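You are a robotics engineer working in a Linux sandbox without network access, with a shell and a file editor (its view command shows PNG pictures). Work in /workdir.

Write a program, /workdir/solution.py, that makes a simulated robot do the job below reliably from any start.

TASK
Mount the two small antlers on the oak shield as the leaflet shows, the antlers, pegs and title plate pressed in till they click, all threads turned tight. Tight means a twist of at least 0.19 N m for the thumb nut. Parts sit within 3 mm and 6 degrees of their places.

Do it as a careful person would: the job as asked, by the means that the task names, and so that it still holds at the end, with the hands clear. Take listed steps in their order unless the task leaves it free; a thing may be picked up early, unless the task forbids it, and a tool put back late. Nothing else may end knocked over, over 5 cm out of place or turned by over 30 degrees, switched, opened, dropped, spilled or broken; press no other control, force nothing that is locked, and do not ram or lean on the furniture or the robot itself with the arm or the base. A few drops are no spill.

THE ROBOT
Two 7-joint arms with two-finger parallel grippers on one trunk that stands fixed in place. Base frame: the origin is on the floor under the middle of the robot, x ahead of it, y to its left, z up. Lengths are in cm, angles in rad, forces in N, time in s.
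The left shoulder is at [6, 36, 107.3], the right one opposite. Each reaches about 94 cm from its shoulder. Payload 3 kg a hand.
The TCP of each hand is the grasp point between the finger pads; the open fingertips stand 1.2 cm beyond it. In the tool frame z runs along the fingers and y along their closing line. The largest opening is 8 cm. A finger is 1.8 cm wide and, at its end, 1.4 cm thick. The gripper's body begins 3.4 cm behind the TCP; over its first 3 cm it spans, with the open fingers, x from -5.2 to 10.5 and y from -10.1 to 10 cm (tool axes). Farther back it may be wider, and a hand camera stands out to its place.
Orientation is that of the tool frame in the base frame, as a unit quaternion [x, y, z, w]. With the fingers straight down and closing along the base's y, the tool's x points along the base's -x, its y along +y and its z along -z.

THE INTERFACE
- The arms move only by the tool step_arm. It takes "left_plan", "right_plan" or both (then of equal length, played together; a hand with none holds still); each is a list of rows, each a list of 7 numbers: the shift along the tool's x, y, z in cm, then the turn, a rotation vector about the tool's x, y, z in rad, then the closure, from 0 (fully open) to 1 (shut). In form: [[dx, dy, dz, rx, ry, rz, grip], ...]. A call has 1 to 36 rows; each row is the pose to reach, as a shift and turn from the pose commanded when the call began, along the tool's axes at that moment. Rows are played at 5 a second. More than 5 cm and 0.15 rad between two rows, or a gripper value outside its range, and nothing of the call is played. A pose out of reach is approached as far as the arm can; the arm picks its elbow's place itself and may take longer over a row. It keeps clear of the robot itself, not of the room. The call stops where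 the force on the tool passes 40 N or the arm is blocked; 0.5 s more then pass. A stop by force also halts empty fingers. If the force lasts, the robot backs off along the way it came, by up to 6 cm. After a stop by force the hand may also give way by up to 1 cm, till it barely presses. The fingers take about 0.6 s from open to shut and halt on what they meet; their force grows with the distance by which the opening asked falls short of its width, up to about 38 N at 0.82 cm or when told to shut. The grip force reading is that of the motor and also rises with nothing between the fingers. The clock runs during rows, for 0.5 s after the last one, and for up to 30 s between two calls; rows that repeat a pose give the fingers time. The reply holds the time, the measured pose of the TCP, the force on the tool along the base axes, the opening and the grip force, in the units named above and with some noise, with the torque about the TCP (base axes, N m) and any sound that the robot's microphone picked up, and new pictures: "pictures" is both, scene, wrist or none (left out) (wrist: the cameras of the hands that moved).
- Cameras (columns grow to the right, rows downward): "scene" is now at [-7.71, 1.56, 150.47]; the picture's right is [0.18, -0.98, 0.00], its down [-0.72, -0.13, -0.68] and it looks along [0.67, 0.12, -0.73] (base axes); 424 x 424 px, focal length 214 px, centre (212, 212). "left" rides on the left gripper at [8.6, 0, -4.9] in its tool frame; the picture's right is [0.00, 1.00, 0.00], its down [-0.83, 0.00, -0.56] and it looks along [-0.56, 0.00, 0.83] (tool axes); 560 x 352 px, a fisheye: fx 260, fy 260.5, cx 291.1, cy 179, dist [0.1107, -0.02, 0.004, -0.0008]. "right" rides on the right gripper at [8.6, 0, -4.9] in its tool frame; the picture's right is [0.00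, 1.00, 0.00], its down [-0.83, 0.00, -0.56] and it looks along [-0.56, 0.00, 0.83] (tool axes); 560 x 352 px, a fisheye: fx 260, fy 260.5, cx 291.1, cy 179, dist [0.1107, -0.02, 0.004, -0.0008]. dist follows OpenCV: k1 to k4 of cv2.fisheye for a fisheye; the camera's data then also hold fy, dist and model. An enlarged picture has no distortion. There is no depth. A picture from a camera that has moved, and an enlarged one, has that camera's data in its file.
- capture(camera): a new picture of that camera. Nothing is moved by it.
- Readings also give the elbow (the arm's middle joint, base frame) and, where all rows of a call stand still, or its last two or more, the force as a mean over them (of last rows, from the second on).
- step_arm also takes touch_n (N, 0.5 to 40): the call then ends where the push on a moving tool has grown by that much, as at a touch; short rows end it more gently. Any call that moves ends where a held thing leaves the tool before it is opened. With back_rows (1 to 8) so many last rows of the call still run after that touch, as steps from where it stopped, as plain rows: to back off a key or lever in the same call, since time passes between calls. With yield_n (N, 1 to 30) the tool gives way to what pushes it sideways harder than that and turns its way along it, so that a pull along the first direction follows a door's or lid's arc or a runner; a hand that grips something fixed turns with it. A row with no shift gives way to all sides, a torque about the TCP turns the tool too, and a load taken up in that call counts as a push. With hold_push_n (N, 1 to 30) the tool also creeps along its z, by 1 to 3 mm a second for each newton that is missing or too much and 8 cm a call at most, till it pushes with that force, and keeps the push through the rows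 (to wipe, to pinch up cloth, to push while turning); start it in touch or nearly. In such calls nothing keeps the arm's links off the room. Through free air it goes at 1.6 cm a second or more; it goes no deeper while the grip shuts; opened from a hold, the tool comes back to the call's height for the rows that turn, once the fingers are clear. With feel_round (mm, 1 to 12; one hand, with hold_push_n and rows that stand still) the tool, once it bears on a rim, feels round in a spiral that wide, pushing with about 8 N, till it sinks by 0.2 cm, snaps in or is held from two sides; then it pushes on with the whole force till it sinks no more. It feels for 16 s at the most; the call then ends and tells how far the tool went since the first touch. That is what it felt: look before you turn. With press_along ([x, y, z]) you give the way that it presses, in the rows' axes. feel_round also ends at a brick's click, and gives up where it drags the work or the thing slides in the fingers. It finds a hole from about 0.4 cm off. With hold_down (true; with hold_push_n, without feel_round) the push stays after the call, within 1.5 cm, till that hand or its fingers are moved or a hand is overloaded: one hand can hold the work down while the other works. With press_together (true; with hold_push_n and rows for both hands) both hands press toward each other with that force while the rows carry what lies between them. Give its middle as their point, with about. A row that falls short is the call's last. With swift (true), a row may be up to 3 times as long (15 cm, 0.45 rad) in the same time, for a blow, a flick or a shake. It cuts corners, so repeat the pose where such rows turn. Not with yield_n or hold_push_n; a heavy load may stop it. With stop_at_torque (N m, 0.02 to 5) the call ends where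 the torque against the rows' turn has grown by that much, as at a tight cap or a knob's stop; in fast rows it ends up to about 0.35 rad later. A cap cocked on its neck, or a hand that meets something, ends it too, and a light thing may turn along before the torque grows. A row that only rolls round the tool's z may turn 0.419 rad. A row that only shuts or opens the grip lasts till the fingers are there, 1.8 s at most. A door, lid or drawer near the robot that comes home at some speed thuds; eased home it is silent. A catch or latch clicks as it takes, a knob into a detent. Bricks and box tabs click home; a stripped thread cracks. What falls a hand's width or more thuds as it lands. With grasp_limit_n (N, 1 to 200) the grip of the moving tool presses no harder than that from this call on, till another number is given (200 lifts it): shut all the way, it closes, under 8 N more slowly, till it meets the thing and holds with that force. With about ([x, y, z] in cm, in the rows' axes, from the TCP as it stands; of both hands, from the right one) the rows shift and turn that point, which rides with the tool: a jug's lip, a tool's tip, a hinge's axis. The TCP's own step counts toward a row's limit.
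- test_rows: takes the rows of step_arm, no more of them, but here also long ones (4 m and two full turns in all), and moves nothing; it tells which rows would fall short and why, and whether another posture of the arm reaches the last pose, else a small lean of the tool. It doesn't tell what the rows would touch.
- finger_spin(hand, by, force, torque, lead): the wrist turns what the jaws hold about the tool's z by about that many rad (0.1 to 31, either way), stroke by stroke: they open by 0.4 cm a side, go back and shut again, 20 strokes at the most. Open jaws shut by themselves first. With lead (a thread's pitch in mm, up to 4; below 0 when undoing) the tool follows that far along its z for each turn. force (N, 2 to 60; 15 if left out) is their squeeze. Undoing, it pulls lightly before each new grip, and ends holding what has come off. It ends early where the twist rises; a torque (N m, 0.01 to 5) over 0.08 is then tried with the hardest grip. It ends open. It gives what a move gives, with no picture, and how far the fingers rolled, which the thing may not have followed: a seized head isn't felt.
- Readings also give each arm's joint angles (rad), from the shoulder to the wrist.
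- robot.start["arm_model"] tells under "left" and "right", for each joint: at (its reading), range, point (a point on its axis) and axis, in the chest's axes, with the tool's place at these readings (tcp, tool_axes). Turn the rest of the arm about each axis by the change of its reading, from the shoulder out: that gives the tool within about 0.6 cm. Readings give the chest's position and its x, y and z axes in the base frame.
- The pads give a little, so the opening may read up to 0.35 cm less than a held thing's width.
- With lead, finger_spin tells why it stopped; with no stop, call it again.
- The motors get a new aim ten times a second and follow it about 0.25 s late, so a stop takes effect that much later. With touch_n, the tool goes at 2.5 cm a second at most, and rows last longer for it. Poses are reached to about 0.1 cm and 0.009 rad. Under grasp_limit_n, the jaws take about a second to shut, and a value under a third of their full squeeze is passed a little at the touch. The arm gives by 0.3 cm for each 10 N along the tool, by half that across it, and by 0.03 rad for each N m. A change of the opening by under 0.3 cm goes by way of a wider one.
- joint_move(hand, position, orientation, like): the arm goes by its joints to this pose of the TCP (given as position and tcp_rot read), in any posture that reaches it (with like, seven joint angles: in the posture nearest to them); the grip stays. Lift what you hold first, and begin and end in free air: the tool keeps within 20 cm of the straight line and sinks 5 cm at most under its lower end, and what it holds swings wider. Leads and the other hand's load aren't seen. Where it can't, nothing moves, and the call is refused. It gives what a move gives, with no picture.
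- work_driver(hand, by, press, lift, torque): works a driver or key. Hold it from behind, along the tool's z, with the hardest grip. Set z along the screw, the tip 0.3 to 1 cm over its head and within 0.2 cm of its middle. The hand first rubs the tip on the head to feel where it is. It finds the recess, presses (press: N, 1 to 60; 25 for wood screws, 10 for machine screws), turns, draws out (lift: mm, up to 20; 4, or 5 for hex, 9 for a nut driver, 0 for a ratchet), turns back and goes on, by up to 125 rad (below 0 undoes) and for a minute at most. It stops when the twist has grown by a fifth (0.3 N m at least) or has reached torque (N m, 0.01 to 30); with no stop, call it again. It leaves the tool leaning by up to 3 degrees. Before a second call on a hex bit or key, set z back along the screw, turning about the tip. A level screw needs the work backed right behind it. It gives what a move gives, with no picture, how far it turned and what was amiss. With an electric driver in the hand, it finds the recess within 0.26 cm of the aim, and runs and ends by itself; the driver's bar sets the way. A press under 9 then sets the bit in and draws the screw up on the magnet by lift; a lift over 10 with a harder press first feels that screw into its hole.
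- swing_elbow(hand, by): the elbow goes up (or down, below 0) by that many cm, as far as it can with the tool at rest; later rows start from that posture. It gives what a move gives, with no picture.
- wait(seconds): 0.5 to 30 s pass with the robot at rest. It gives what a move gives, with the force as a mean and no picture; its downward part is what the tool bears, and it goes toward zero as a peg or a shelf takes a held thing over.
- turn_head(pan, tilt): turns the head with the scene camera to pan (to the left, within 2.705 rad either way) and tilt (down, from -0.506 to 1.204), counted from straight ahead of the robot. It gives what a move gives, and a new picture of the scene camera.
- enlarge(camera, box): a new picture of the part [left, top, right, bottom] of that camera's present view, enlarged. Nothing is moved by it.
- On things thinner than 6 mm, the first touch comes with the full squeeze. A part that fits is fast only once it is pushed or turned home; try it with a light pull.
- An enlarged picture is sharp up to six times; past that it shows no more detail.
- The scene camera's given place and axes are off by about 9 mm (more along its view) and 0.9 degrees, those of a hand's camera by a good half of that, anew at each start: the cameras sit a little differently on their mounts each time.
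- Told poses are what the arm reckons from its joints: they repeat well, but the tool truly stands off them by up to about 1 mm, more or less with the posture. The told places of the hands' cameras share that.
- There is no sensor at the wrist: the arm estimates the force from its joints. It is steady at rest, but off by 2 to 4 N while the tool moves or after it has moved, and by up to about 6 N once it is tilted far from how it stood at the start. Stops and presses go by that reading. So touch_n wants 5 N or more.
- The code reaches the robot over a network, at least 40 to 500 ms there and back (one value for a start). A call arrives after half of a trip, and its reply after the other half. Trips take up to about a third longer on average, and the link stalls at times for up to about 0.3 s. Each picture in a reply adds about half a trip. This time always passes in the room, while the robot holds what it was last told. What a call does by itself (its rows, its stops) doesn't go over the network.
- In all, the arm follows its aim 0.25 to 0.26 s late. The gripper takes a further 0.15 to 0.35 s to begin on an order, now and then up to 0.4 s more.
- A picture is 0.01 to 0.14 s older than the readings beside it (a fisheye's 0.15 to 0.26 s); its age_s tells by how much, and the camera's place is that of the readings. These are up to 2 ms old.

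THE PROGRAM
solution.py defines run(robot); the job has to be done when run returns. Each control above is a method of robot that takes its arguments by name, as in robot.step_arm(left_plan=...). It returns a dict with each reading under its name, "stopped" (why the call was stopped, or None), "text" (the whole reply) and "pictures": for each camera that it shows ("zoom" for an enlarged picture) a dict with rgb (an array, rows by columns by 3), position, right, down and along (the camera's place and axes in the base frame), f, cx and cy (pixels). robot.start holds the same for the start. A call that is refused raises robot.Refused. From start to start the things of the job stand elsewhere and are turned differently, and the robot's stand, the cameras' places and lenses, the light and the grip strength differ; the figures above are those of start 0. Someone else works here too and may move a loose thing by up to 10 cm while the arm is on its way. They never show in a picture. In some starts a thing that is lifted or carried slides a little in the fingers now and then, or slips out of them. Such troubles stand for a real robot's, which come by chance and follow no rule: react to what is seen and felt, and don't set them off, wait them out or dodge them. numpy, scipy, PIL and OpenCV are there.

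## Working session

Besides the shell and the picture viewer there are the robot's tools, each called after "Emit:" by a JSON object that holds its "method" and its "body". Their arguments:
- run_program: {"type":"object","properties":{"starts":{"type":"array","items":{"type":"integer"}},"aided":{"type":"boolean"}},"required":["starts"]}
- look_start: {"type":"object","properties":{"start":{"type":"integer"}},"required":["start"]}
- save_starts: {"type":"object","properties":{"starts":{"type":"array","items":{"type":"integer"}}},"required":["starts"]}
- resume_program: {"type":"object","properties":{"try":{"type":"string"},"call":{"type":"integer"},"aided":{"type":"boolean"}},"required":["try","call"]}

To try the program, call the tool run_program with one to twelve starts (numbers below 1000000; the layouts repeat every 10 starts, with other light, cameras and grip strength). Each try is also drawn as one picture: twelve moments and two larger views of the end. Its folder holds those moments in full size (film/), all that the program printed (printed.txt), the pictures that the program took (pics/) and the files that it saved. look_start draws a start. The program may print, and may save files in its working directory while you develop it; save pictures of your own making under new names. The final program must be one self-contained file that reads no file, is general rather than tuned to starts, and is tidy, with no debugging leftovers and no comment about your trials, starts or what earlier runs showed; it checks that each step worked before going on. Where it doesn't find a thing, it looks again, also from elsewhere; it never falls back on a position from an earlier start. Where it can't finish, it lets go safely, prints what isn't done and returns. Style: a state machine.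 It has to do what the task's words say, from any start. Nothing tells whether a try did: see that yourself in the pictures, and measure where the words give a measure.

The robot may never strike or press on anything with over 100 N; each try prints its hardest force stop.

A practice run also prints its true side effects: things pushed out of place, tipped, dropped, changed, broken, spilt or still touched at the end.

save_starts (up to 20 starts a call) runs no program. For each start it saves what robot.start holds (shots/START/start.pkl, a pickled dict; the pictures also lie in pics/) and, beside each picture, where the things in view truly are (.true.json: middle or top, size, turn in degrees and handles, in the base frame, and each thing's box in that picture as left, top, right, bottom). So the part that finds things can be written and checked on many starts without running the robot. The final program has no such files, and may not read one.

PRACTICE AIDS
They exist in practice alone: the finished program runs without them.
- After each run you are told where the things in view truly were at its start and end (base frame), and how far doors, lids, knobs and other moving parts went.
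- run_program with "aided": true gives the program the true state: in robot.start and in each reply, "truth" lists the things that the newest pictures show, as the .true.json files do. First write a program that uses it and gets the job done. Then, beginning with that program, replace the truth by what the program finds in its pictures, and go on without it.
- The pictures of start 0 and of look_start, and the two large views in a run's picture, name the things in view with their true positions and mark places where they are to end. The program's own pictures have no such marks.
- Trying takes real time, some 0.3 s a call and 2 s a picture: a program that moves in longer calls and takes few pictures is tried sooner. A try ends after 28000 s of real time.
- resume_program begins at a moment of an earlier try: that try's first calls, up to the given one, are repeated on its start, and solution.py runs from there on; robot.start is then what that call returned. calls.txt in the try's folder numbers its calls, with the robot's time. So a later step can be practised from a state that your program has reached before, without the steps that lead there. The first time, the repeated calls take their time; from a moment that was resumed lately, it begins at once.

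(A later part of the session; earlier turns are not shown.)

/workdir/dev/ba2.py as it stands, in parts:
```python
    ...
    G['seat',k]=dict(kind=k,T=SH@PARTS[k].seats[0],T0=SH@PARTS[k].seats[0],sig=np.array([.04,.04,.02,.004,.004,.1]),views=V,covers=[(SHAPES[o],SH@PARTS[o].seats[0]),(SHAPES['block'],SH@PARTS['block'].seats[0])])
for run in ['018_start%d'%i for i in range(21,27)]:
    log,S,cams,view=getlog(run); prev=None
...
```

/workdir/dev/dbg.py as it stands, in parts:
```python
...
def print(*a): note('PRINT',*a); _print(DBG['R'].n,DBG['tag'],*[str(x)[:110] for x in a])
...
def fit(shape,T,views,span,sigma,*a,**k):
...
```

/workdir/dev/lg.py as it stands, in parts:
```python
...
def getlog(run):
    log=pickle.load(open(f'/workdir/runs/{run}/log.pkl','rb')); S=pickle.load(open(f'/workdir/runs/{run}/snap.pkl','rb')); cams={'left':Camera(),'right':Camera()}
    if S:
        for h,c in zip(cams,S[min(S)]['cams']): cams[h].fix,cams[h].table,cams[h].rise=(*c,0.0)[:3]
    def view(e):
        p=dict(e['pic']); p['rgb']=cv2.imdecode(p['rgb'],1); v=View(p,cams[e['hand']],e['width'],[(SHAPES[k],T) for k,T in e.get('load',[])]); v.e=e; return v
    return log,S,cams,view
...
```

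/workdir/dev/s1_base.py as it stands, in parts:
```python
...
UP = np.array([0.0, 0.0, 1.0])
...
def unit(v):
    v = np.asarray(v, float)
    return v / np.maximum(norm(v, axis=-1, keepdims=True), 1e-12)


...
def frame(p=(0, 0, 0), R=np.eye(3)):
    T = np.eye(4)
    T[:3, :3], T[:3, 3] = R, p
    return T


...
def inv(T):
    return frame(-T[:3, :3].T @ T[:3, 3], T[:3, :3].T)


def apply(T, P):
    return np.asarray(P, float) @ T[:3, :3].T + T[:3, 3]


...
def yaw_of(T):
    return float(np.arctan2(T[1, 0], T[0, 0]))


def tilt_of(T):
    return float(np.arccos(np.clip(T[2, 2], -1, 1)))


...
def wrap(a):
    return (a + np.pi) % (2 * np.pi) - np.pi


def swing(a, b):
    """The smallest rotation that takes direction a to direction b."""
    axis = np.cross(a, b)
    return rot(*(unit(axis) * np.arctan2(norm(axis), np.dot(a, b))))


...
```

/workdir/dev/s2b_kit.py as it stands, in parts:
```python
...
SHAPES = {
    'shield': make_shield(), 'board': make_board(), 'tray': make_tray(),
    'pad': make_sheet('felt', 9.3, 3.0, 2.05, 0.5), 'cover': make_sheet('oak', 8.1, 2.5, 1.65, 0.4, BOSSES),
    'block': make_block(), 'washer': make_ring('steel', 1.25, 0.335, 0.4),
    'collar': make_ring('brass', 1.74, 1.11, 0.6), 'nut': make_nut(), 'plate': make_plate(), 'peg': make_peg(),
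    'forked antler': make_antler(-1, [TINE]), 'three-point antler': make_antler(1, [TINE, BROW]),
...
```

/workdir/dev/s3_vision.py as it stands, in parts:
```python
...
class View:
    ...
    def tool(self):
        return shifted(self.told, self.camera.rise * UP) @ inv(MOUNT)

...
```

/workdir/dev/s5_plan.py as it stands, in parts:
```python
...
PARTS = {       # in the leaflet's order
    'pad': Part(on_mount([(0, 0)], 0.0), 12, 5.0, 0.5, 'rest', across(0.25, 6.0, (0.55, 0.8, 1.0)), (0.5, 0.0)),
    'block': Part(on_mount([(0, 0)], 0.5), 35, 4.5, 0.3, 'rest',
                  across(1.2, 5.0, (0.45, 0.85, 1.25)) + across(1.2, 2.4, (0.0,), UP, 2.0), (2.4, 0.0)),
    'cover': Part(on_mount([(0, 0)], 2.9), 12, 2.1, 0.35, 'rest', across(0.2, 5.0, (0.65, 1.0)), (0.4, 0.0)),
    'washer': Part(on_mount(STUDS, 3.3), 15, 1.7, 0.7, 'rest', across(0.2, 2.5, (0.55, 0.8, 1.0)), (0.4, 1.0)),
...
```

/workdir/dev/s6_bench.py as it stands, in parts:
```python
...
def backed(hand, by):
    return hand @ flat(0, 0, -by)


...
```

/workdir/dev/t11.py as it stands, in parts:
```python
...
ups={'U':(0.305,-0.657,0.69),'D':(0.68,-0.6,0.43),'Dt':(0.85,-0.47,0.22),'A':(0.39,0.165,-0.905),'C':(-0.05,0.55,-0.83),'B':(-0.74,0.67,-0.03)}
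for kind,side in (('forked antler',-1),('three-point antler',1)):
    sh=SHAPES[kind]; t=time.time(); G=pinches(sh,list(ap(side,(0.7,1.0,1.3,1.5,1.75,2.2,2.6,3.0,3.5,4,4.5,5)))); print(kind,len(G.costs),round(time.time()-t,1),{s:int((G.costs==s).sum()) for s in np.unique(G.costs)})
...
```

View /workdir/pics/a.png

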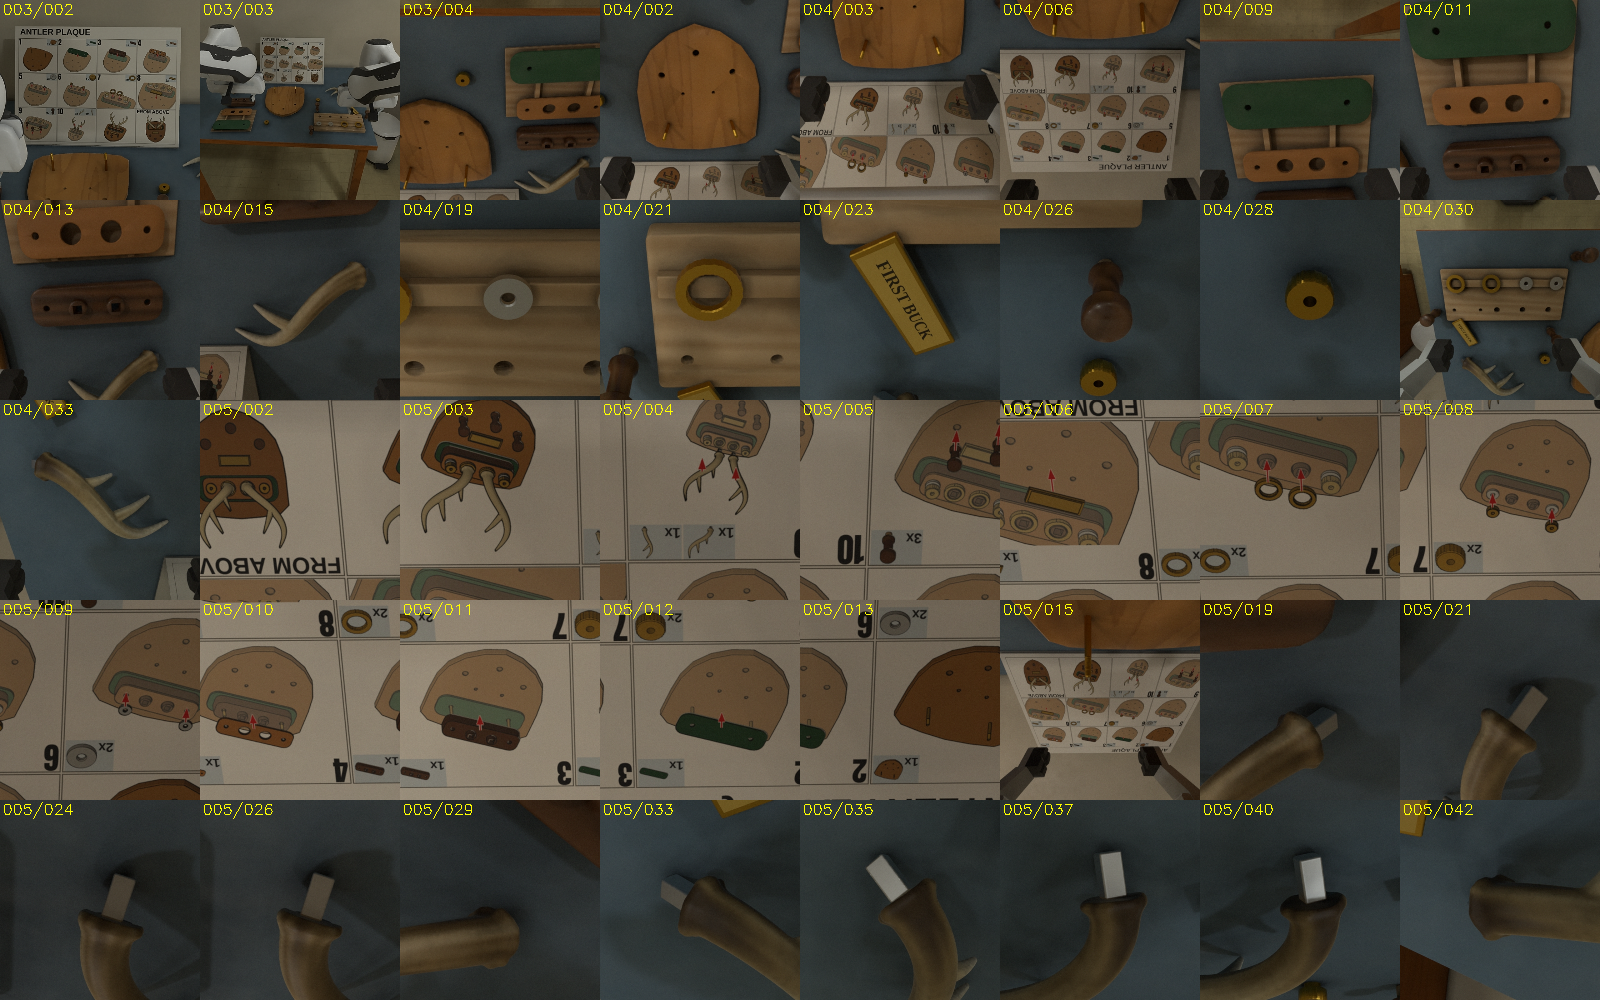

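```bash
cd /workdir/dev; cat > t12.py <<'E'
from lg import *
MID={'forked antler':np.array([-3.19,6.1,3.27]),'three-point antler':np.array([3.19,6.07,3.27])}
def rep(k,T,e):
    t=[t for t in e['truth'] if t['name']==k]
    if not t: return 'no truth'
    t=t[0]; c=apply(T,MID[k]); half=np.abs(T[2,:3])@np.array([9.5,15.4,10.6])/2
    return f"dc {np.round(c-t['centre'],1)} dyaw {np.degrees(wrap(yaw_of(T)-np.radians(t['yaw']))):5.1f} tilt {np.degrees(tilt_of(T)):4.1f}/{t['tilt']:2d}"
SIG=eval(sys.argv[1]); SPAN=eval(sys.argv[2])
for run in ['018_start%d'%i for i in (21,22,23,24,26)]:
    log,S,cams,view=getlog(run); T=None; shield=None
    for e in log:
        k='forked antler' if e['tag'].startswith('forked') else 'three-point antler' if e['tag'].startswith('three') else None
        if not k: continue
        fs=[f for f in e['fits'] if f[0]==k]; sh=SHAPES[k]
        for f in e['fits']:
            if f[0]=='shield' and f[3]>.5: shield=f[2]
        if e['tag'].endswith('pick') and fs:
            v=view(e); v.load=()
            if T is None: T=frame(fs[0][2][:3,3],swing(fs[0][2][:3,:3]@unit(np.array([.305*(1 if k[0]=='t' else -1),-.657,.69])),UP)@fs[0][2][:3,:3])
            f=fit(sh,T,[v],[.3,.3,0,0,0,.02],[.5,.5,.04,.015,.015,.08]); T=f.pose; anchor=inv(T)@v.tool; last=f'pick m{f.match:.2f} '+rep(k,T,e)
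        elif e['tag'].endswith(('insert',)) and fs:
            if T is not None: print(run[-2:],last); T=None
            v=view(e); v.load=(); P=v.tool@inv(anchor); piv=backed(v.tool,-.55); cov=[(SHAPES['block'],shield@PARTS['block'].seats[0])] if shield is not None else []
            a=fit(sh,P,[v],SPAN,SIG,piv,cov,0.1)
            b=fit(sh,P,[v],[.5,0,.5,.12,.45,.12],[.3,.1,.3,.1,.4,.1],piv,cov,0.12)
            print('  ',e['n'],'open',rep(k,P,e),f'| tight m{a.match:.2f}',rep(k,a.pose,e),f'| wide m{b.match:.2f}',rep(k,b.pose,e))
            if b.match>a.match+.1: anchor=inv(b.pose)@v.tool; print('     -> anchor moved')
        else: T=None
E
python3 t12.py "[.1,.08,.1,.04,.06,.04]" "[.1,.1,.1,.04,.08,.04]"
```

```text
21 pick m0.93 dc [-0.1  0.2  0. ] dyaw  -0.7 tilt 46.0/47
   116 open dc [-0.6  0.6  2. ] dyaw   3.1 tilt  2.1/15 | tight m0.70 dc [-0.5  0.6  1.3] dyaw   2.8 tilt  6.0/15 | wide m0.87 dc [-0.4  0.4  0.5] dyaw   2.0 tilt 11.6/15
     -> anchor moved
   119 open dc [-0.5  0.4  0.5] dyaw   1.9 tilt  3.1/ 7 | tight m0.77 dc [-0.4  0.3  0.5] dyaw   1.5 tilt  3.2/ 7 | wide m0.80 dc [-0.1  0.2  0.2] dyaw   0.2 tilt  5.2/ 7
   122 open dc [-0.5  0.4  0.4] dyaw   2.4 tilt  1.5/ 6 | tight m0.84 dc [-0.5  0.4  0.4] dyaw   3.0 tilt  1.8/ 6 | wide m0.85 dc [-0.2  0.4  0.1] dyaw   2.9 tilt  4.0/ 6
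   125 open dc [-0.6  0.4  0.5] dyaw   2.1 tilt  4.6/ 0 | tight m0.85 dc [-0.5  0.4  0. ] dyaw   1.9 tilt  1.3/ 0 | wide m0.84 dc [-0.4  0.4 -0.1] dyaw   2.4 tilt  0.3/ 0
   128 open dc [-0.6  0.4  0.4] dyaw   2.3 tilt  6.4/ 2 | tight m0.76 dc [-0.5  0.4 -0.2] dyaw   2.3 tilt  1.9/ 2 | wide m0.87 dc [-0.3  0.5  0.2] dyaw   2.5 tilt  4.2/ 2
     -> anchor moved
   131 open dc [-0.4  0.4  0.2] dyaw   2.9 tilt  6.2/ 4 | tight m0.94 dc [-0.4  0.4  0.1] dyaw   2.9 tilt  6.1/ 4 | wide m0.95 dc [-0.3  0.4  0.1] dyaw   2.8 tilt  5.7/ 4
   134 open dc [-0.3  0.4  0.2] dyaw   2.6 tilt  4.4/ 2 | tight m0.91 dc [-0.3  0.5  0.2] dyaw   2.5 tilt  4.2/ 2 | wide m0.92 dc [-0.2  0.4  0.1] dyaw   2.3 tilt  3.8/ 2
21 pick m0.81 dc [-0.   0.   0.1] dyaw  -0.7 tilt 45.7/47
   151 open dc [-0.2  0.1  0.2] dyaw  -3.3 tilt  2.4/ 1 | tight m0.85 dc [-0.2  0.1  0.1] dyaw  -2.5 tilt  1.5/ 1 | wide m0.83 dc [-0.3  0.2  0.1] dyaw  -2.0 tilt  1.8/ 1
   154 open dc [-0.1  0.1  0.1] dyaw  -2.9 tilt  6.5/ 4 | tight m0.79 dc [-0.2  0.2  0. ] dyaw  -1.2 tilt  5.5/ 4 | wide m0.81 dc [-0.3  0.3  0.1] dyaw   0.2 tilt  5.8/ 4
   157 open dc [-0.2  0.1  0.2] dyaw  -2.8 tilt  7.7/ 5 | tight m0.86 dc [-0.3  0.2  0.1] dyaw  -1.3 tilt  6.8/ 5 | wide m0.82 dc [-0.3  0.4  0.1] dyaw  -0.1 tilt  6.9/ 5
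   160 open dc [-0.1  0.1  0.1] dyaw  -3.2 tilt 10.9/ 8 | tight m0.76 dc [-0.2 -0.  -0.2] dyaw  -2.8 tilt  8.6/ 8 | wide m0.76 dc [-0.1 -0.1 -0.7] dyaw  -4.6 tilt  2.6/ 8
21 pick m0.88 dc [-0.2  0.5  0.1] dyaw   2.3 tilt 47.9/50
   192 open dc [0.1 0.6 0.3] dyaw   6.6 tilt  2.1/ 3 | tight m0.81 dc [ 0.1  0.6 -0.1] dyaw   6.0 tilt  1.6/ 3 | wide m0.81 dc [ 0.   0.5 -0.1] dyaw   5.0 tilt  2.1/ 3
   195 open dc [0.1 0.6 0.3] dyaw   7.2 tilt  4.3/ 5 | tight m0.78 dc [ 0.1  0.6 -0.1] dyaw   6.7 tilt  0.5/ 5 | wide m0.80 dc [ 0.1  0.5 -0.2] dyaw   6.3 tilt  0.7/ 5
   201 open dc [-0.   0.7  0.3] dyaw   6.5 tilt  3.4/ 3 | tight m0.69 dc [0.1 0.7 0. ] dyaw   6.6 tilt  0.5/ 3 | wide m0.74 dc [-0.1  0.4 -0.2] dyaw   4.3 tilt  2.8/ 3
22 pick m0.79 dc [-0.2  0.2  0. ] dyaw  -0.7 tilt 46.2/47
   127 open dc [-0.2 -0.2  0.5] dyaw  -1.7 tilt  1.8/ 3 | tight m0.74 dc [-0.2 -0.1  0.2] dyaw  -0.5 tilt  1.7/ 3 | wide m0.75 dc [-0.2 -0.   0.1] dyaw  -0.1 tilt  2.0/ 3
   130 open dc [-0.2 -0.3  0.5] dyaw  -1.2 tilt  4.3/ 2 | tight m0.87 dc [-0.2 -0.1  0.1] dyaw   0.2 tilt  0.1/ 2 | wide m0.87 dc [-0.2 -0.1  0. ] dyaw   0.5 tilt  0.4/ 2
23 pick m0.85 dc [-0.3  0.2  0. ] dyaw  -0.9 tilt 46.1/47
   89 open dc [-0.2 -0.2  0.1] dyaw  -2.1 tilt  2.0/ 1 | tight m0.81 dc [-0.2 -0.1 -0. ] dyaw  -1.2 tilt  1.6/ 1 | wide m0.81 dc [-0.1 -0.1 -0.1] dyaw  -1.3 tilt  1.7/ 1
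   93 open dc [-0.3 -0.3  0.4] dyaw  -2.2 tilt  3.9/ 2 | tight m0.78 dc [-0.3 -0.2 -0.1] dyaw  -1.0 tilt  1.5/ 2 | wide m0.81 dc [-0.3 -0.2 -0.1] dyaw  -1.3 tilt  0.9/ 2
24 pick m0.76 dc [-0.1  0.1  0. ] dyaw  -0.7 tilt 46.2/47
   92 open dc [-0.1  0.1  0.1] dyaw  -2.4 tilt  2.2/ 1 | tight m0.89 dc [0.  0.2 0.1] dyaw  -0.6 tilt  2.5/ 1 | wide m0.87 dc [0.2 0.3 0. ] dyaw   0.9 tilt  2.6/ 1
   95 open dc [-0.2  0.1  0.1] dyaw  -2.3 tilt  1.7/ 0 | tight m0.81 dc [-0.1  0.1  0. ] dyaw  -1.1 tilt  0.9/ 0 | wide m0.81 dc [-0.1  0.  -0. ] dyaw  -1.0 tilt  0.8/ 0
   99 open dc [-0.2  0.2  0.1] dyaw  -2.3 tilt  1.8/ 0 | tight m0.76 dc [-0.1  0.2  0.1] dyaw  -1.2 tilt  1.1/ 0 | wide m0.88 dc [-0.1  0.2  0.1] dyaw  -1.6 tilt  1.7/ 0
     -> anchor moved
   101 open dc [-0.1  0.2  0.1] dyaw  -1.6 tilt  1.7/ 0 | tight m0.86 dc [-0.1  0.2 -0. ] dyaw  -0.8 tilt  0.9/ 0 | wide m0.86 dc [-0.   0.2 -0. ] dyaw  -0.3 tilt  0.7/ 0
   103 open dc [-0.1  0.   0.1] dyaw  -1.7 tilt 23.1/25 | tight m0.83 dc [-0.1  0.1  0. ] dyaw  -1.2 tilt 23.8/25 | wide m0.83 dc [-0.1  0.1  0. ] dyaw  -0.9 tilt 24.2/25
26 pick m0.86 dc [-0.  0.  0.] dyaw  -0.9 tilt 46.1/47
   111 open dc [-0.  -0.2  0. ] dyaw  -2.1 tilt  2.0/ 1 | tight m0.79 dc [-0.  -0.2 -0. ] dyaw  -1.6 tilt  2.0/ 1 | wide m0.78 dc [ 0.  -0.1 -0. ] dyaw  -1.5 tilt  2.1/ 1
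   115 open dc [-0.1 -0.2  0.3] dyaw  -2.1 tilt  3.9/ 2 | tight m0.83 dc [-0.1 -0.1  0.3] dyaw  -1.1 tilt  2.6/ 2 | wide m0.93 dc [ 0.  -0.2  0. ] dyaw  -2.3 tilt  0.7/ 2
     -> anchor moved
   117 open dc [-0.  -0.2  0. ] dyaw  -2.3 tilt  0.7/ 2 | tight m0.83 dc [-0.  -0.1  0. ] dyaw  -1.6 tilt  1.1/ 2 | wide m0.84 dc [-0.  -0.1 -0. ] dyaw  -1.1 tilt  1.4/ 2
   120 open dc [ 0.1 -0.2  0. ] dyaw  -1.7 tilt  2.5/ 3 | tight m0.86 dc [ 0.1 -0.2  0. ] dyaw  -1.4 tilt  2.5/ 3 | wide m0.86 dc [ 0.1 -0.1 -0. ] dyaw  -1.2 tilt  2.7/ 3
   125 open dc [-0.1 -0.2  0.2] dyaw  -2.3 tilt  2.6/ 2 | tight m0.95 dc [-0.  -0.2  0. ] dyaw  -2.1 tilt  1.1/ 2 | wide m0.97 dc [-0.  -0.1 -0. ] dyaw  -1.4 tilt  1.7/ 2
   127 open dc [ 0.  -0.2  0.2] dyaw  -1.3 tilt  2.5/ 1 | tight m0.91 dc [-0.  -0.1  0.1] dyaw  -0.2 tilt  2.0/ 1 | wide m0.91 dc [ 0.  -0.1  0. ] dyaw   0.2 tilt  1.6/ 1
   130 open dc [ 0.5  1.2 -2.3] dyaw   5.8 tilt 10.2/25 | tight m0.47 dc [ 0.5  1.1 -2.1] dyaw   5.4 tilt  8.0/25 | wide m0.62 dc [ 0.7  0.8 -2. ] dyaw   1.2 tilt  7.9/25
     -> anchor moved
   133 open dc [ 0.6  2.1 -2.7] dyaw   9.7 tilt 12.9/32 | tight m0.38 dc [ 0.7  2.1 -2.7] dyaw   9.8 tilt 10.8/32 | wide m0.60 dc [ 0.   0.8 -0.1] dyaw  10.4 tilt 32.4/32
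     -> anchor moved
   136 open dc [ 0.1  1.9 -0.3] dyaw  22.7 tilt 32.8/30 | tight m0.70 dc [-0.   1.8  0. ] dyaw  23.1 tilt 34.9/30 | wide m0.72 dc [-0.1  1.7  0.1] dyaw  23.5 tilt 36.3/30
```

```bash
cd /workdir/dev; wc -l s*.py mk.py dbg.py; cat mk.py; cat s7_job.py
```

```text
   85 s1_base.py
  201 s2_shapes.py
  173 s2b_kit.py
  298 s3_vision.py
  100 s3b_scan.py
  138 s4_arm.py
  294 s5_plan.py
  245 s6_bench.py
  421 s7_job.py
   12 mk.py
   73 dbg.py
 2040 total
"""mk.py [final | resume RUN N] [stop KIND]"""
import sys,glob,pickle,ast
a=sys.argv[1:]
src=''.join(open(f).read() for f in sorted(glob.glob('/workdir/dev/s[1-8]*_*.py')))
if 'final' not in a:
    res=None
    if 'resume' in a:
        i=a.index('resume'); S=pickle.load(open(f'/workdir/runs/{a[i+1]}/snap.pkl','rb')); n=int(a[i+2]); s=S[n]; s['n']=n; res=pickle.dumps(s)
    src+=f"\nRESUME={res!r}\nSTOP_AT={a[a.index('stop')+1] if 'stop' in a else None!r}\n"+open('/workdir/dev/dbg.py').read()
    src+=f"ONLY={a[a.index('only')+1].split(',') if 'only' in a else None!r}\n"
    if 'extra' in a: src+=open('/workdir/dev/'+a[a.index('extra')+1]).read()
ast.parse(src); open('/workdir/solution.py','w').write(src)


# ---------------------------------------------------------------- the job

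TIGHT = 0.25        # N m; the nuts need 0.19
TRIES = 10          # plans for each part


class Job:
    """The state machine. Each state is a method that gives the next state, or None at the end."""

    def __init__(self, robot):
        self.robot, self.bench = robot, Bench(robot)
        self.steps = [(kind, seat) for kind, part in PARTS.items() for seat in part.seats]
        self.tries = 0
        self.surveyed = False
        self.thing = self.plan = None
        self.arm = self.bench.arms[0]
        self.seen = False           # whether the last picture showed how the held thing sits

    def run(self):
        state = self.survey
        while state:
            try:
                state = state()
            except (Trouble, self.robot.Refused) as trouble:
                print(f'{state.__name__}: {trouble}')
                self.tries += 1
                state = None if state == self.finish else self.recover if self.tries < TRIES else self.finish

    @property
    def part(self):
        return PARTS[self.steps[0][0]]

    @property
    def seat(self):
        return self.bench.shield.pose @ self.steps[0][1]

    def height(self):
        return (self.thing.pose - self.seat)[2, 3]

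    def astray(self, thing, seat):
        """How far the thing is from standing straight over the seat."""
        return thing.shape.apart(thing.pose, shifted(seat, (thing.pose - seat)[2, 3] * UP))

    # deciding

    def survey(self):
        self.bench.survey(0.5 * self.tries)
        self.surveyed, self.tries = True, 0
        return self.choose

    def find_missing(self):
        """Looks for all that is missing, and tells whether the next step can be taken."""
        bench = self.bench
        for thing in [bench.shield] + bench.loose():
            if not thing.known and thing is not self.arm.load and not bench.search(thing):
                print(f'the {thing.kind} is nowhere to be seen')
                if thing is bench.shield or thing.kind == self.steps[0][0]:
                    return False
        return True

    def choose(self):
        bench = self.bench
        if not self.steps or self.tries >= TRIES or not self.find_missing():
            return self.finish
        kind = self.steps[0][0]
        screwing = any(kind == 'nut' for kind, _ in self.steps)
        if overreach(bench.arms[0], bench.shield.pose).max() > (0.6 if screwing else 3.0):
            return self.draw
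        things = [thing for thing in bench.loose() if thing.kind == kind]
        plans = [(plan_part(bench.arms, bench.room(thing), bench.table, kind, thing.pose, self.seat), thing)
                 for thing in things]
        if any(plan for plan, _ in plans):
            self.plan, self.thing = min((pair for pair in plans if pair[0]), key=lambda pair: pair[0].cost)
            return self.pick
        near = sorted(bench.loose(), key=lambda other: norm(other.middle - things[0].middle) - other.shape.radius)
        self.tries += 1
        if any(self.plan_aside(other, []) for other in near[:3] if other.known):
            return self.pick
        self.thing = things[0]
        raise Trouble(f'no hand can bring the {kind} to its place')

    def plan_aside(self, thing, barred):
        """Plans to move a thing to a free spot outside the (shape, pose) pairs barred; tells whether it can be."""
        bench, left = self.bench, self.bench.arms[0]
        picks = first_holds(bench.arms, bench.room(thing), thing.kind, thing.pose, 60)
        room = Room(bench.covers() + barred, bench.table[1, 0])
        up = max(thing.shape.ups, key=lambda up: unit(up) @ thing.pose[2, :3])
        up = thing.pose[2, :3] if not thing.shape.turns and tilt_of(thing.pose) > 1 else up
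        self.thing, self.plan = thing, plan_relay(picks, room, bench.table, thing.kind, thing.pose, up, [(left, None)])
        return self.plan is not None

    def draw(self):
        """Draws the shield nearer by a stud, so that an upright hand reaches the nuts."""
        bench, shield = self.bench, self.bench.shield
        arm = self.arm = bench.arms[0]
        self.tries += 1
        stud, shift, way = plan_draw(arm, shield.pose, bench.room(shield, *bench.mounted(), *bench.loose()),
                                     bench.room(shield, *bench.mounted()))
        swept = [(shield.shape, T) for T in way[::-2]]
        for thing in bench.loose():
            if thing.known and Room(swept, np.inf).lift(apply(thing.pose, thing.shape.body) * [1, 1, 0] + TABLE * UP, 1.0) > 0.1:
                if self.plan_aside(thing, swept):
                    return self.pick
        nuts = [part for part in bench.mounted() if part.kind == 'nut' and norm(part.seat[:2, 3] - stud[:2]) < 1]
        places = [(stud, level(line, 0)[0], 2.4 if nuts else 0.6, (0.0, 0.4, 0.8), 0.0) for line in circle(1, n=24)[:12]]
        ends = [Options(arm, bench.room(shield, *nuts), [T], pinches(shield.shape, places), 2.0)
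                for T in (shield.pose, shifted(shield.pose, shift))]
        ends[0].costs += ends[1].costs
        cost, _, k = ends[0].best()
        if not np.isfinite(cost):
            raise Trouble('the shield is out of reach')
        self.thing, grasps = shield, ends[0].grasps
        if self.reach_for(grasps.poses[k], grasps.widths[k] + 2.0):
            arm.jaws(0.0, 30)
            arm.go(shifted(arm.pose, shift), pace=0.4, touch_n=15)
            bench.put(shield, way[-1])
            self.let_go(grasps.widths[k] + 2.0)
            shield.known = bench.locate(shield, arm.look())
        return self.choose

    # fetching

    def reach_for(self, grasp, opening):
        """Brings the open fingers round the thing, looking on the way; tells whether it lay where it was thought to."""
        bench, arm, thing, planned = self.bench, self.arm, self.thing, self.thing.pose
        arm.aim_jaws(opening)
        bench.travel(arm, backed(planned @ grasp, 9.0))
        for back in (3.5, 0.0, None):
            view, others = arm.look(), [other for other in bench.loose() if other.known]
            thing.known = bench.locate(thing, view)
            if thing.known and back and not self.tries:
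                bench.recheck(view, thing)
            turned = thing.known and thing.read(view)
            if turned or gap(planned @ grasp, thing.pose @ grasp)[0] > 0.6 or not all(
                    other.known for other in (thing, *others)):
                arm.go(backed(planned @ grasp, 9.0))
                self.tries += 1
                return False
            if back is not None or gap(arm.pose, thing.pose @ grasp)[0] > 0.12:
                self.creep(backed(thing.pose @ grasp, back or 0.0), 0.3 if back else 0.08)
        return True

    def creep(self, goal, within):
        """Moves the hand a short way through free air, and stops at a touch."""
        for _ in range(3):
            self.arm.go(goal, pace=0.5, touch_n=8)
            if gap(self.arm.pose, goal)[0] < within:
                return
        if gap(self.arm.pose, goal)[0] > 0.3:
            raise Trouble('the hand is held up')

    def pick(self):
        thing, plan = self.thing, self.plan
        arm = self.arm = plan.arm
        options = Options(arm, self.bench.room(thing), holdable(thing.shape, thing.pose),
                          Grasps([plan.grasp], [plan.width], [0]))
        thing.pose = options.poses[options.best()[1]]
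        if not self.reach_for(plan.grasp, plan.width + SPARE):
            return self.choose
        arm.jaws(0.0, PARTS[thing.kind].squeeze)
        if not -0.55 < arm.width - plan.width < 0.35:
            raise Trouble(f'the fingers did not close on the {thing.kind} as they should')
        off = (inv(arm.pose) @ thing.pose @ plan.grasp)[1, 3]
        arm.hold(thing, shifted(thing.pose, -off * arm.pose[:3, 1]))
        arm.clicked = False
        return self.insert if plan.spot is None else self.set_down

    def carry(self, goal):
        """Brings the held thing to the pose goal, and gives a picture by which its place in the hand is known."""
        self.bench.travel(self.arm, goal @ self.arm.grasp)
        return self.eye_load()

    def eye_load(self):
        """Measures how the thing sits between the fingers, where it may have slid; gives the picture."""
        arm, thing, view = self.arm, self.thing, self.arm.look()
        if not arm.load or arm.width < self.plan.width - 0.8:
            arm.load = None
            raise Trouble(f'the {thing.kind} has left the hand')
        view.load, pivot = (), backed(arm.pose, -0.5)
        twisty = 0.08 * ('antler' in thing.kind)
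        sigma = np.array([0.3, 0.08, 0.1, 0.02 + twisty, 0.1, 0.02 + twisty])
        best = fit(thing.shape, thing.pose, [view], [0.2, 0.1, 0.1, twisty, 0.04 + twisty, twisty], sigma, pivot, step=0.1)
        if best.match < 0.7:
            wide = fit(thing.shape, thing.pose, [view], [1.2, 0, 1.2, 2 * twisty, 0.5, 2 * twisty], 4 * sigma, pivot,
                       step=0.12)
            best = wide if wide.match > best.match + 0.15 else best
        self.seen = best.match > 0.45
        if self.seen:
            thing.pose = best.pose
            thing.read(view)
            arm.hold(thing, thing.pose)
        view.load = [(thing.shape, inv(arm.grasp))]
        return view

    def let_go(self, opening):
        self.arm.load = None
        self.arm.jaws(opening)
        self.arm.go(backed(self.arm.pose, 2.0), backed(self.arm.pose, 9.0), pace=1.5)

    def set_down(self):
        """Lays the held thing on a free spot of the table, for a new grasp."""
        arm, thing, spot = self.arm, self.thing, self.plan.spot
        self.bench.recheck(self.carry(shifted(spot, 2.5 * UP)), thing)
        if gap(thing.pose, spot)[1] > 2.5:
            spot = spot @ flat(0, 0, 0, np.pi)
        hand = spot @ arm.grasp
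        if self.seen:
            arm.settle(shifted(hand, 1.0 * UP))
        arm.go(shifted(hand, -0.3 * UP), pace=0.15, touch_n=5)
        thing.pose = spot
        self.let_go(self.plan.width + 0.7)
        thing.known = self.bench.locate(thing, arm.look())
        self.tries += 1
        return self.choose

    # mounting

    def seating(self, loyalty):
        """The held part's pose in its seat that suits the hand, and how high over it the fingers must stop."""
        thing, seat = self.thing, self.seat
        if not thing.shape.turns:
            seat = frame(seat[:3, 3], swing(thing.pose[:3, 2], UP) @ thing.pose[:3, :3])
        options = Options(self.arm, self.bench.room(), seatings(thing.kind, seat),
                          Grasps([self.arm.grasp], [self.plan.width], [0]), 0.7, self.part.drop + 0.25)
        options.costs += [[loyalty * gap(T, thing.pose)[1]] for T in options.poses]
        cost, i, _ = options.best()
        if not np.isfinite(cost):
            raise Trouble(f'as it is held, the {thing.kind} does not go to its place')
        return options.poses[i], min(options.lifts[i, 0], self.part.drop)

    def see_shield(self, view):
        """Measures the shield anew, and tells whether the view showed it; if not, it is looked for."""
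        if self.bench.locate(self.bench.shield, view):
            return True
        if not self.bench.search(self.bench.shield):
            raise Trouble('the shield is nowhere to be seen')
        return False

    def line_up(self, view):
        """Brings the held part just over its seat; gives that seat and the height at which to let go."""
        arm, thing = self.arm, self.thing
        for _ in range(6):
            if not self.seen:
                raise Trouble(f'the {thing.kind} is not in the hand as it was')
            seat, lift = self.seating(2.0 * self.see_shield(view))
            over = shifted(seat, (self.part.entry + 0.45) * UP)
            shift, turn = gap(thing.pose, over)
            if shift > 2.0 or turn > 0.25:
                view = self.carry(shifted(over, 0.5 * UP))
                continue
            near = self.astray(thing, seat) < 0.4
            arm.settle(over @ arm.grasp)
            if near:
                return seat, lift
            view = self.eye_load()
        raise Trouble(f'the {thing.kind} cannot be brought over its place')

    def lower(self, lift):
        """Lowers the part to lift over its seat, feeling for the way if it bears on the rim."""
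        arm, felt = self.arm, False
        for _ in range(3):
            if arm.clicked or not arm.load or self.height() < lift + 0.12:
                return
            if arm.go(shifted(arm.pose, (lift - self.height()) * UP), pace=0.25, touch_n=6)['stopped'] and arm.load:
                if self.height() > self.part.entry - 0.35 and not felt:
                    arm.feel(8.0, 3.0)
                    felt = True
                elif self.part.ending == 'click':
                    return

    def insert(self):
        arm, part, thing = self.arm, self.part, self.thing
        view = self.carry(shifted(self.seating(0.0)[0], (part.entry + 1.0) * UP))
        for _ in range(4):
            seat, lift = self.line_up(view)
            for stage in [part.entry - 0.9, lift] if part.entry > 3 else [lift]:
                self.lower(stage)
                if arm.clicked:
                    return self.release
                self.bench.locate(self.bench.shield, self.eye_load())
                limit = part.entry - 0.35 if part.ending == 'click' else stage + 0.35
                if self.height() > limit or self.astray(thing, frame(self.seat[:3, 3], seat[:3, :3])) > 0.6:
                    break
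            else:
                return self.push_home if part.ending == 'click' else self.release
            arm.go(shifted(arm.pose, max(part.entry + 1.0 - self.height(), 0.7) * UP), pace=1.0)
            view = self.eye_load()
        raise Trouble(f'the {thing.kind} does not go into its place')

    def push_home(self):
        arm = self.arm
        for force in (20, 27, 34):
            if not arm.clicked:
                arm.go(shifted(arm.pose, -(self.height() + 0.04 * force) * UP), pace=0.15, touch_n=force)
        return self.release

    def release(self):
        self.let_go(self.plan.width + 0.7)
        return self.check

    def misfit(self):
        """How far over its seat the part is at its highest, or None if it is not on the way to it."""
        bench, thing, arm = self.bench, self.thing, self.arm
        for view in chain([arm.look()], bench.circle_round(arm, self.seat[:3, 3], 20.0, (1.5, -1.5))):
            if self.see_shield(view):
                seat = min(thing.shape.alike(self.seat), key=lambda T: gap(T, thing.pose)[1])
                fits = [bench.match(thing, shifted(seat, up * UP), [view], [0, 0, up, 0, tilt, 0],
                                    [0.06, 0.06, 0.5, 0.03, 0.05, 0.02], 0.1, shifted(seat, up * UP))
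                        for up, tilt in ((0, 0), (self.part.entry / 2, 0.1))]
                best = fits[1] if fits[1].match > fits[0].match + 0.06 else fits[0]
                if best.match > 0.5:
                    thing.pose = best.pose
                    return (apply(best.pose, thing.shape.body) - apply(seat, thing.shape.body))[:, 2].max()
        return None

    def check(self):
        """Looks whether the part is in its seat, and presses on it with the fingertips if it stands proud."""
        part = self.part
        for presses in range(3):
            proud = self.misfit()
            if proud is None:
                raise Trouble(f'the {self.thing.kind} is not in its place')
            if part.ending == 'screw' and proud < 0.45:
                return self.screw
            if proud < 0.35 and (part.ending == 'rest' or presses == 2) or self.arm.clicked and proud < 0.6:
                return self.done
            if presses < 2 and part.top:
                self.press(proud, 10 if part.ending == 'rest' else 25 + 8 * presses)
        raise Trouble(f'the {self.thing.kind} does not sit right')

    def press(self, proud, force):
        arm, (height, opening) = self.arm, self.part.top
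        tips = [hand_pose(height * UP, yaw) @ twist([0, 0, 0, 0, lean, 0]) @ flat(np.clip(4 * lean, -0.8, 0.8), 0, -1.2)
                for yaw in np.arange(12) * np.pi / 6 for lean in np.arange(-0.6, 0.7, 0.15)]
        options = Options(arm, self.bench.room(self.thing), [self.seat],
                          Grasps(tips, [opening] * len(tips), [0] * len(tips)), 0.0)
        cost, _, k = options.best()
        if not np.isfinite(cost):
            raise Trouble(f'there is no room to press on the {self.thing.kind}')
        arm.jaws(opening)
        self.bench.travel(arm, shifted(options.hands[0, k], (proud + 1.0) * UP))
        arm.go(shifted(options.hands[0, k], -(0.3 + 0.04 * force) * UP), pace=0.15, touch_n=force)
        arm.go(backed(arm.pose, 9.0))
        arm.jaws(5.0)

    def screw(self):
        """Spins the nut down with an upright hand, centred anew each time, till it twice takes the twist asked for."""
        bench, nut = self.bench, self.thing
        arm = self.arm = bench.arms[0]
        height, tight = 1.85, 0
        for _ in range(9):
            point = apply(self.seat, height * UP)
            hand = hand_pose(point, arm.bearing(point, -UP))
            arm.aim_jaws(3.6)
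            if gap(arm.pose, hand)[0] > 1.5:
                nut.pose = self.seat
                bench.travel(arm, backed(hand, 3.0))
            if self.see_shield(arm.look()):
                self.creep(frame(apply(self.seat, height * UP), hand[:3, :3]), 0.08)
                reply = arm.spin(2.0 if tight else 15.0, TIGHT)
                height = np.clip((arm.pose - self.seat)[2, 3], 1.45, 1.85)
                tight = tight + 1 if 'rose to the torque' in reply['text'] else 0
            if tight >= 2:
                arm.go(backed(arm.pose, 9.0))
                proud = self.misfit()
                if proud is not None and proud < -0.3:
                    return self.done
        raise Trouble('the nut does not come tight')

    def done(self):
        kind, seat = self.steps.pop(0)
        self.thing.seat = shifted(seat, -THREAD * UP) if kind == 'nut' else seat
        self.thing.known = True
        self.bench.put(self.bench.shield, self.bench.shield.pose)
        self.thing, self.tries, self.arm.clicked = None, 0, False
        return self.choose

    # when things go wrong

    def recover(self):
        """Lays down what the hand still holds, or else backs off and counts the thing as missing."""
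        bench, arm, thing = self.bench, self.arm, self.thing
        if not self.surveyed:
            self.tries += 2
            return self.survey
        if arm.load and arm.clicked:
            return self.release
        if arm.load:
            self.find_missing()
            held = [(arm, Grasps([arm.grasp], [self.plan.width], [0]))]
            for up in thing.shape.ups:
                plan = plan_relay(held, bench.room(), bench.table, thing.kind, thing.pose, up, [(arm, None)])
                if plan:
                    self.plan = plan
                    return self.set_down
            self.lay_down()
        else:
            self.let_go(arm.width + 1.0)
        if thing:
            thing.known = False
        return self.choose

    def lay_down(self):
        """Lowers the held thing where it is till it touches, and lets go."""
        self.arm.go(shifted(self.arm.pose, (TABLE - self.arm.pose[2, 3]) * UP), pace=0.5, touch_n=6)
        self.let_go(self.arm.width + 1.0)

    def finish(self):
        left = [kind for kind, _ in self.steps]
        print('not mounted: ' + ', '.join(left) if left else 'all parts are mounted')
        if self.arm.load:
            self.lay_down()
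        for arm in self.bench.arms:
            self.bench.park(arm)
        return None


def run(robot):
    Job(robot).run()
```

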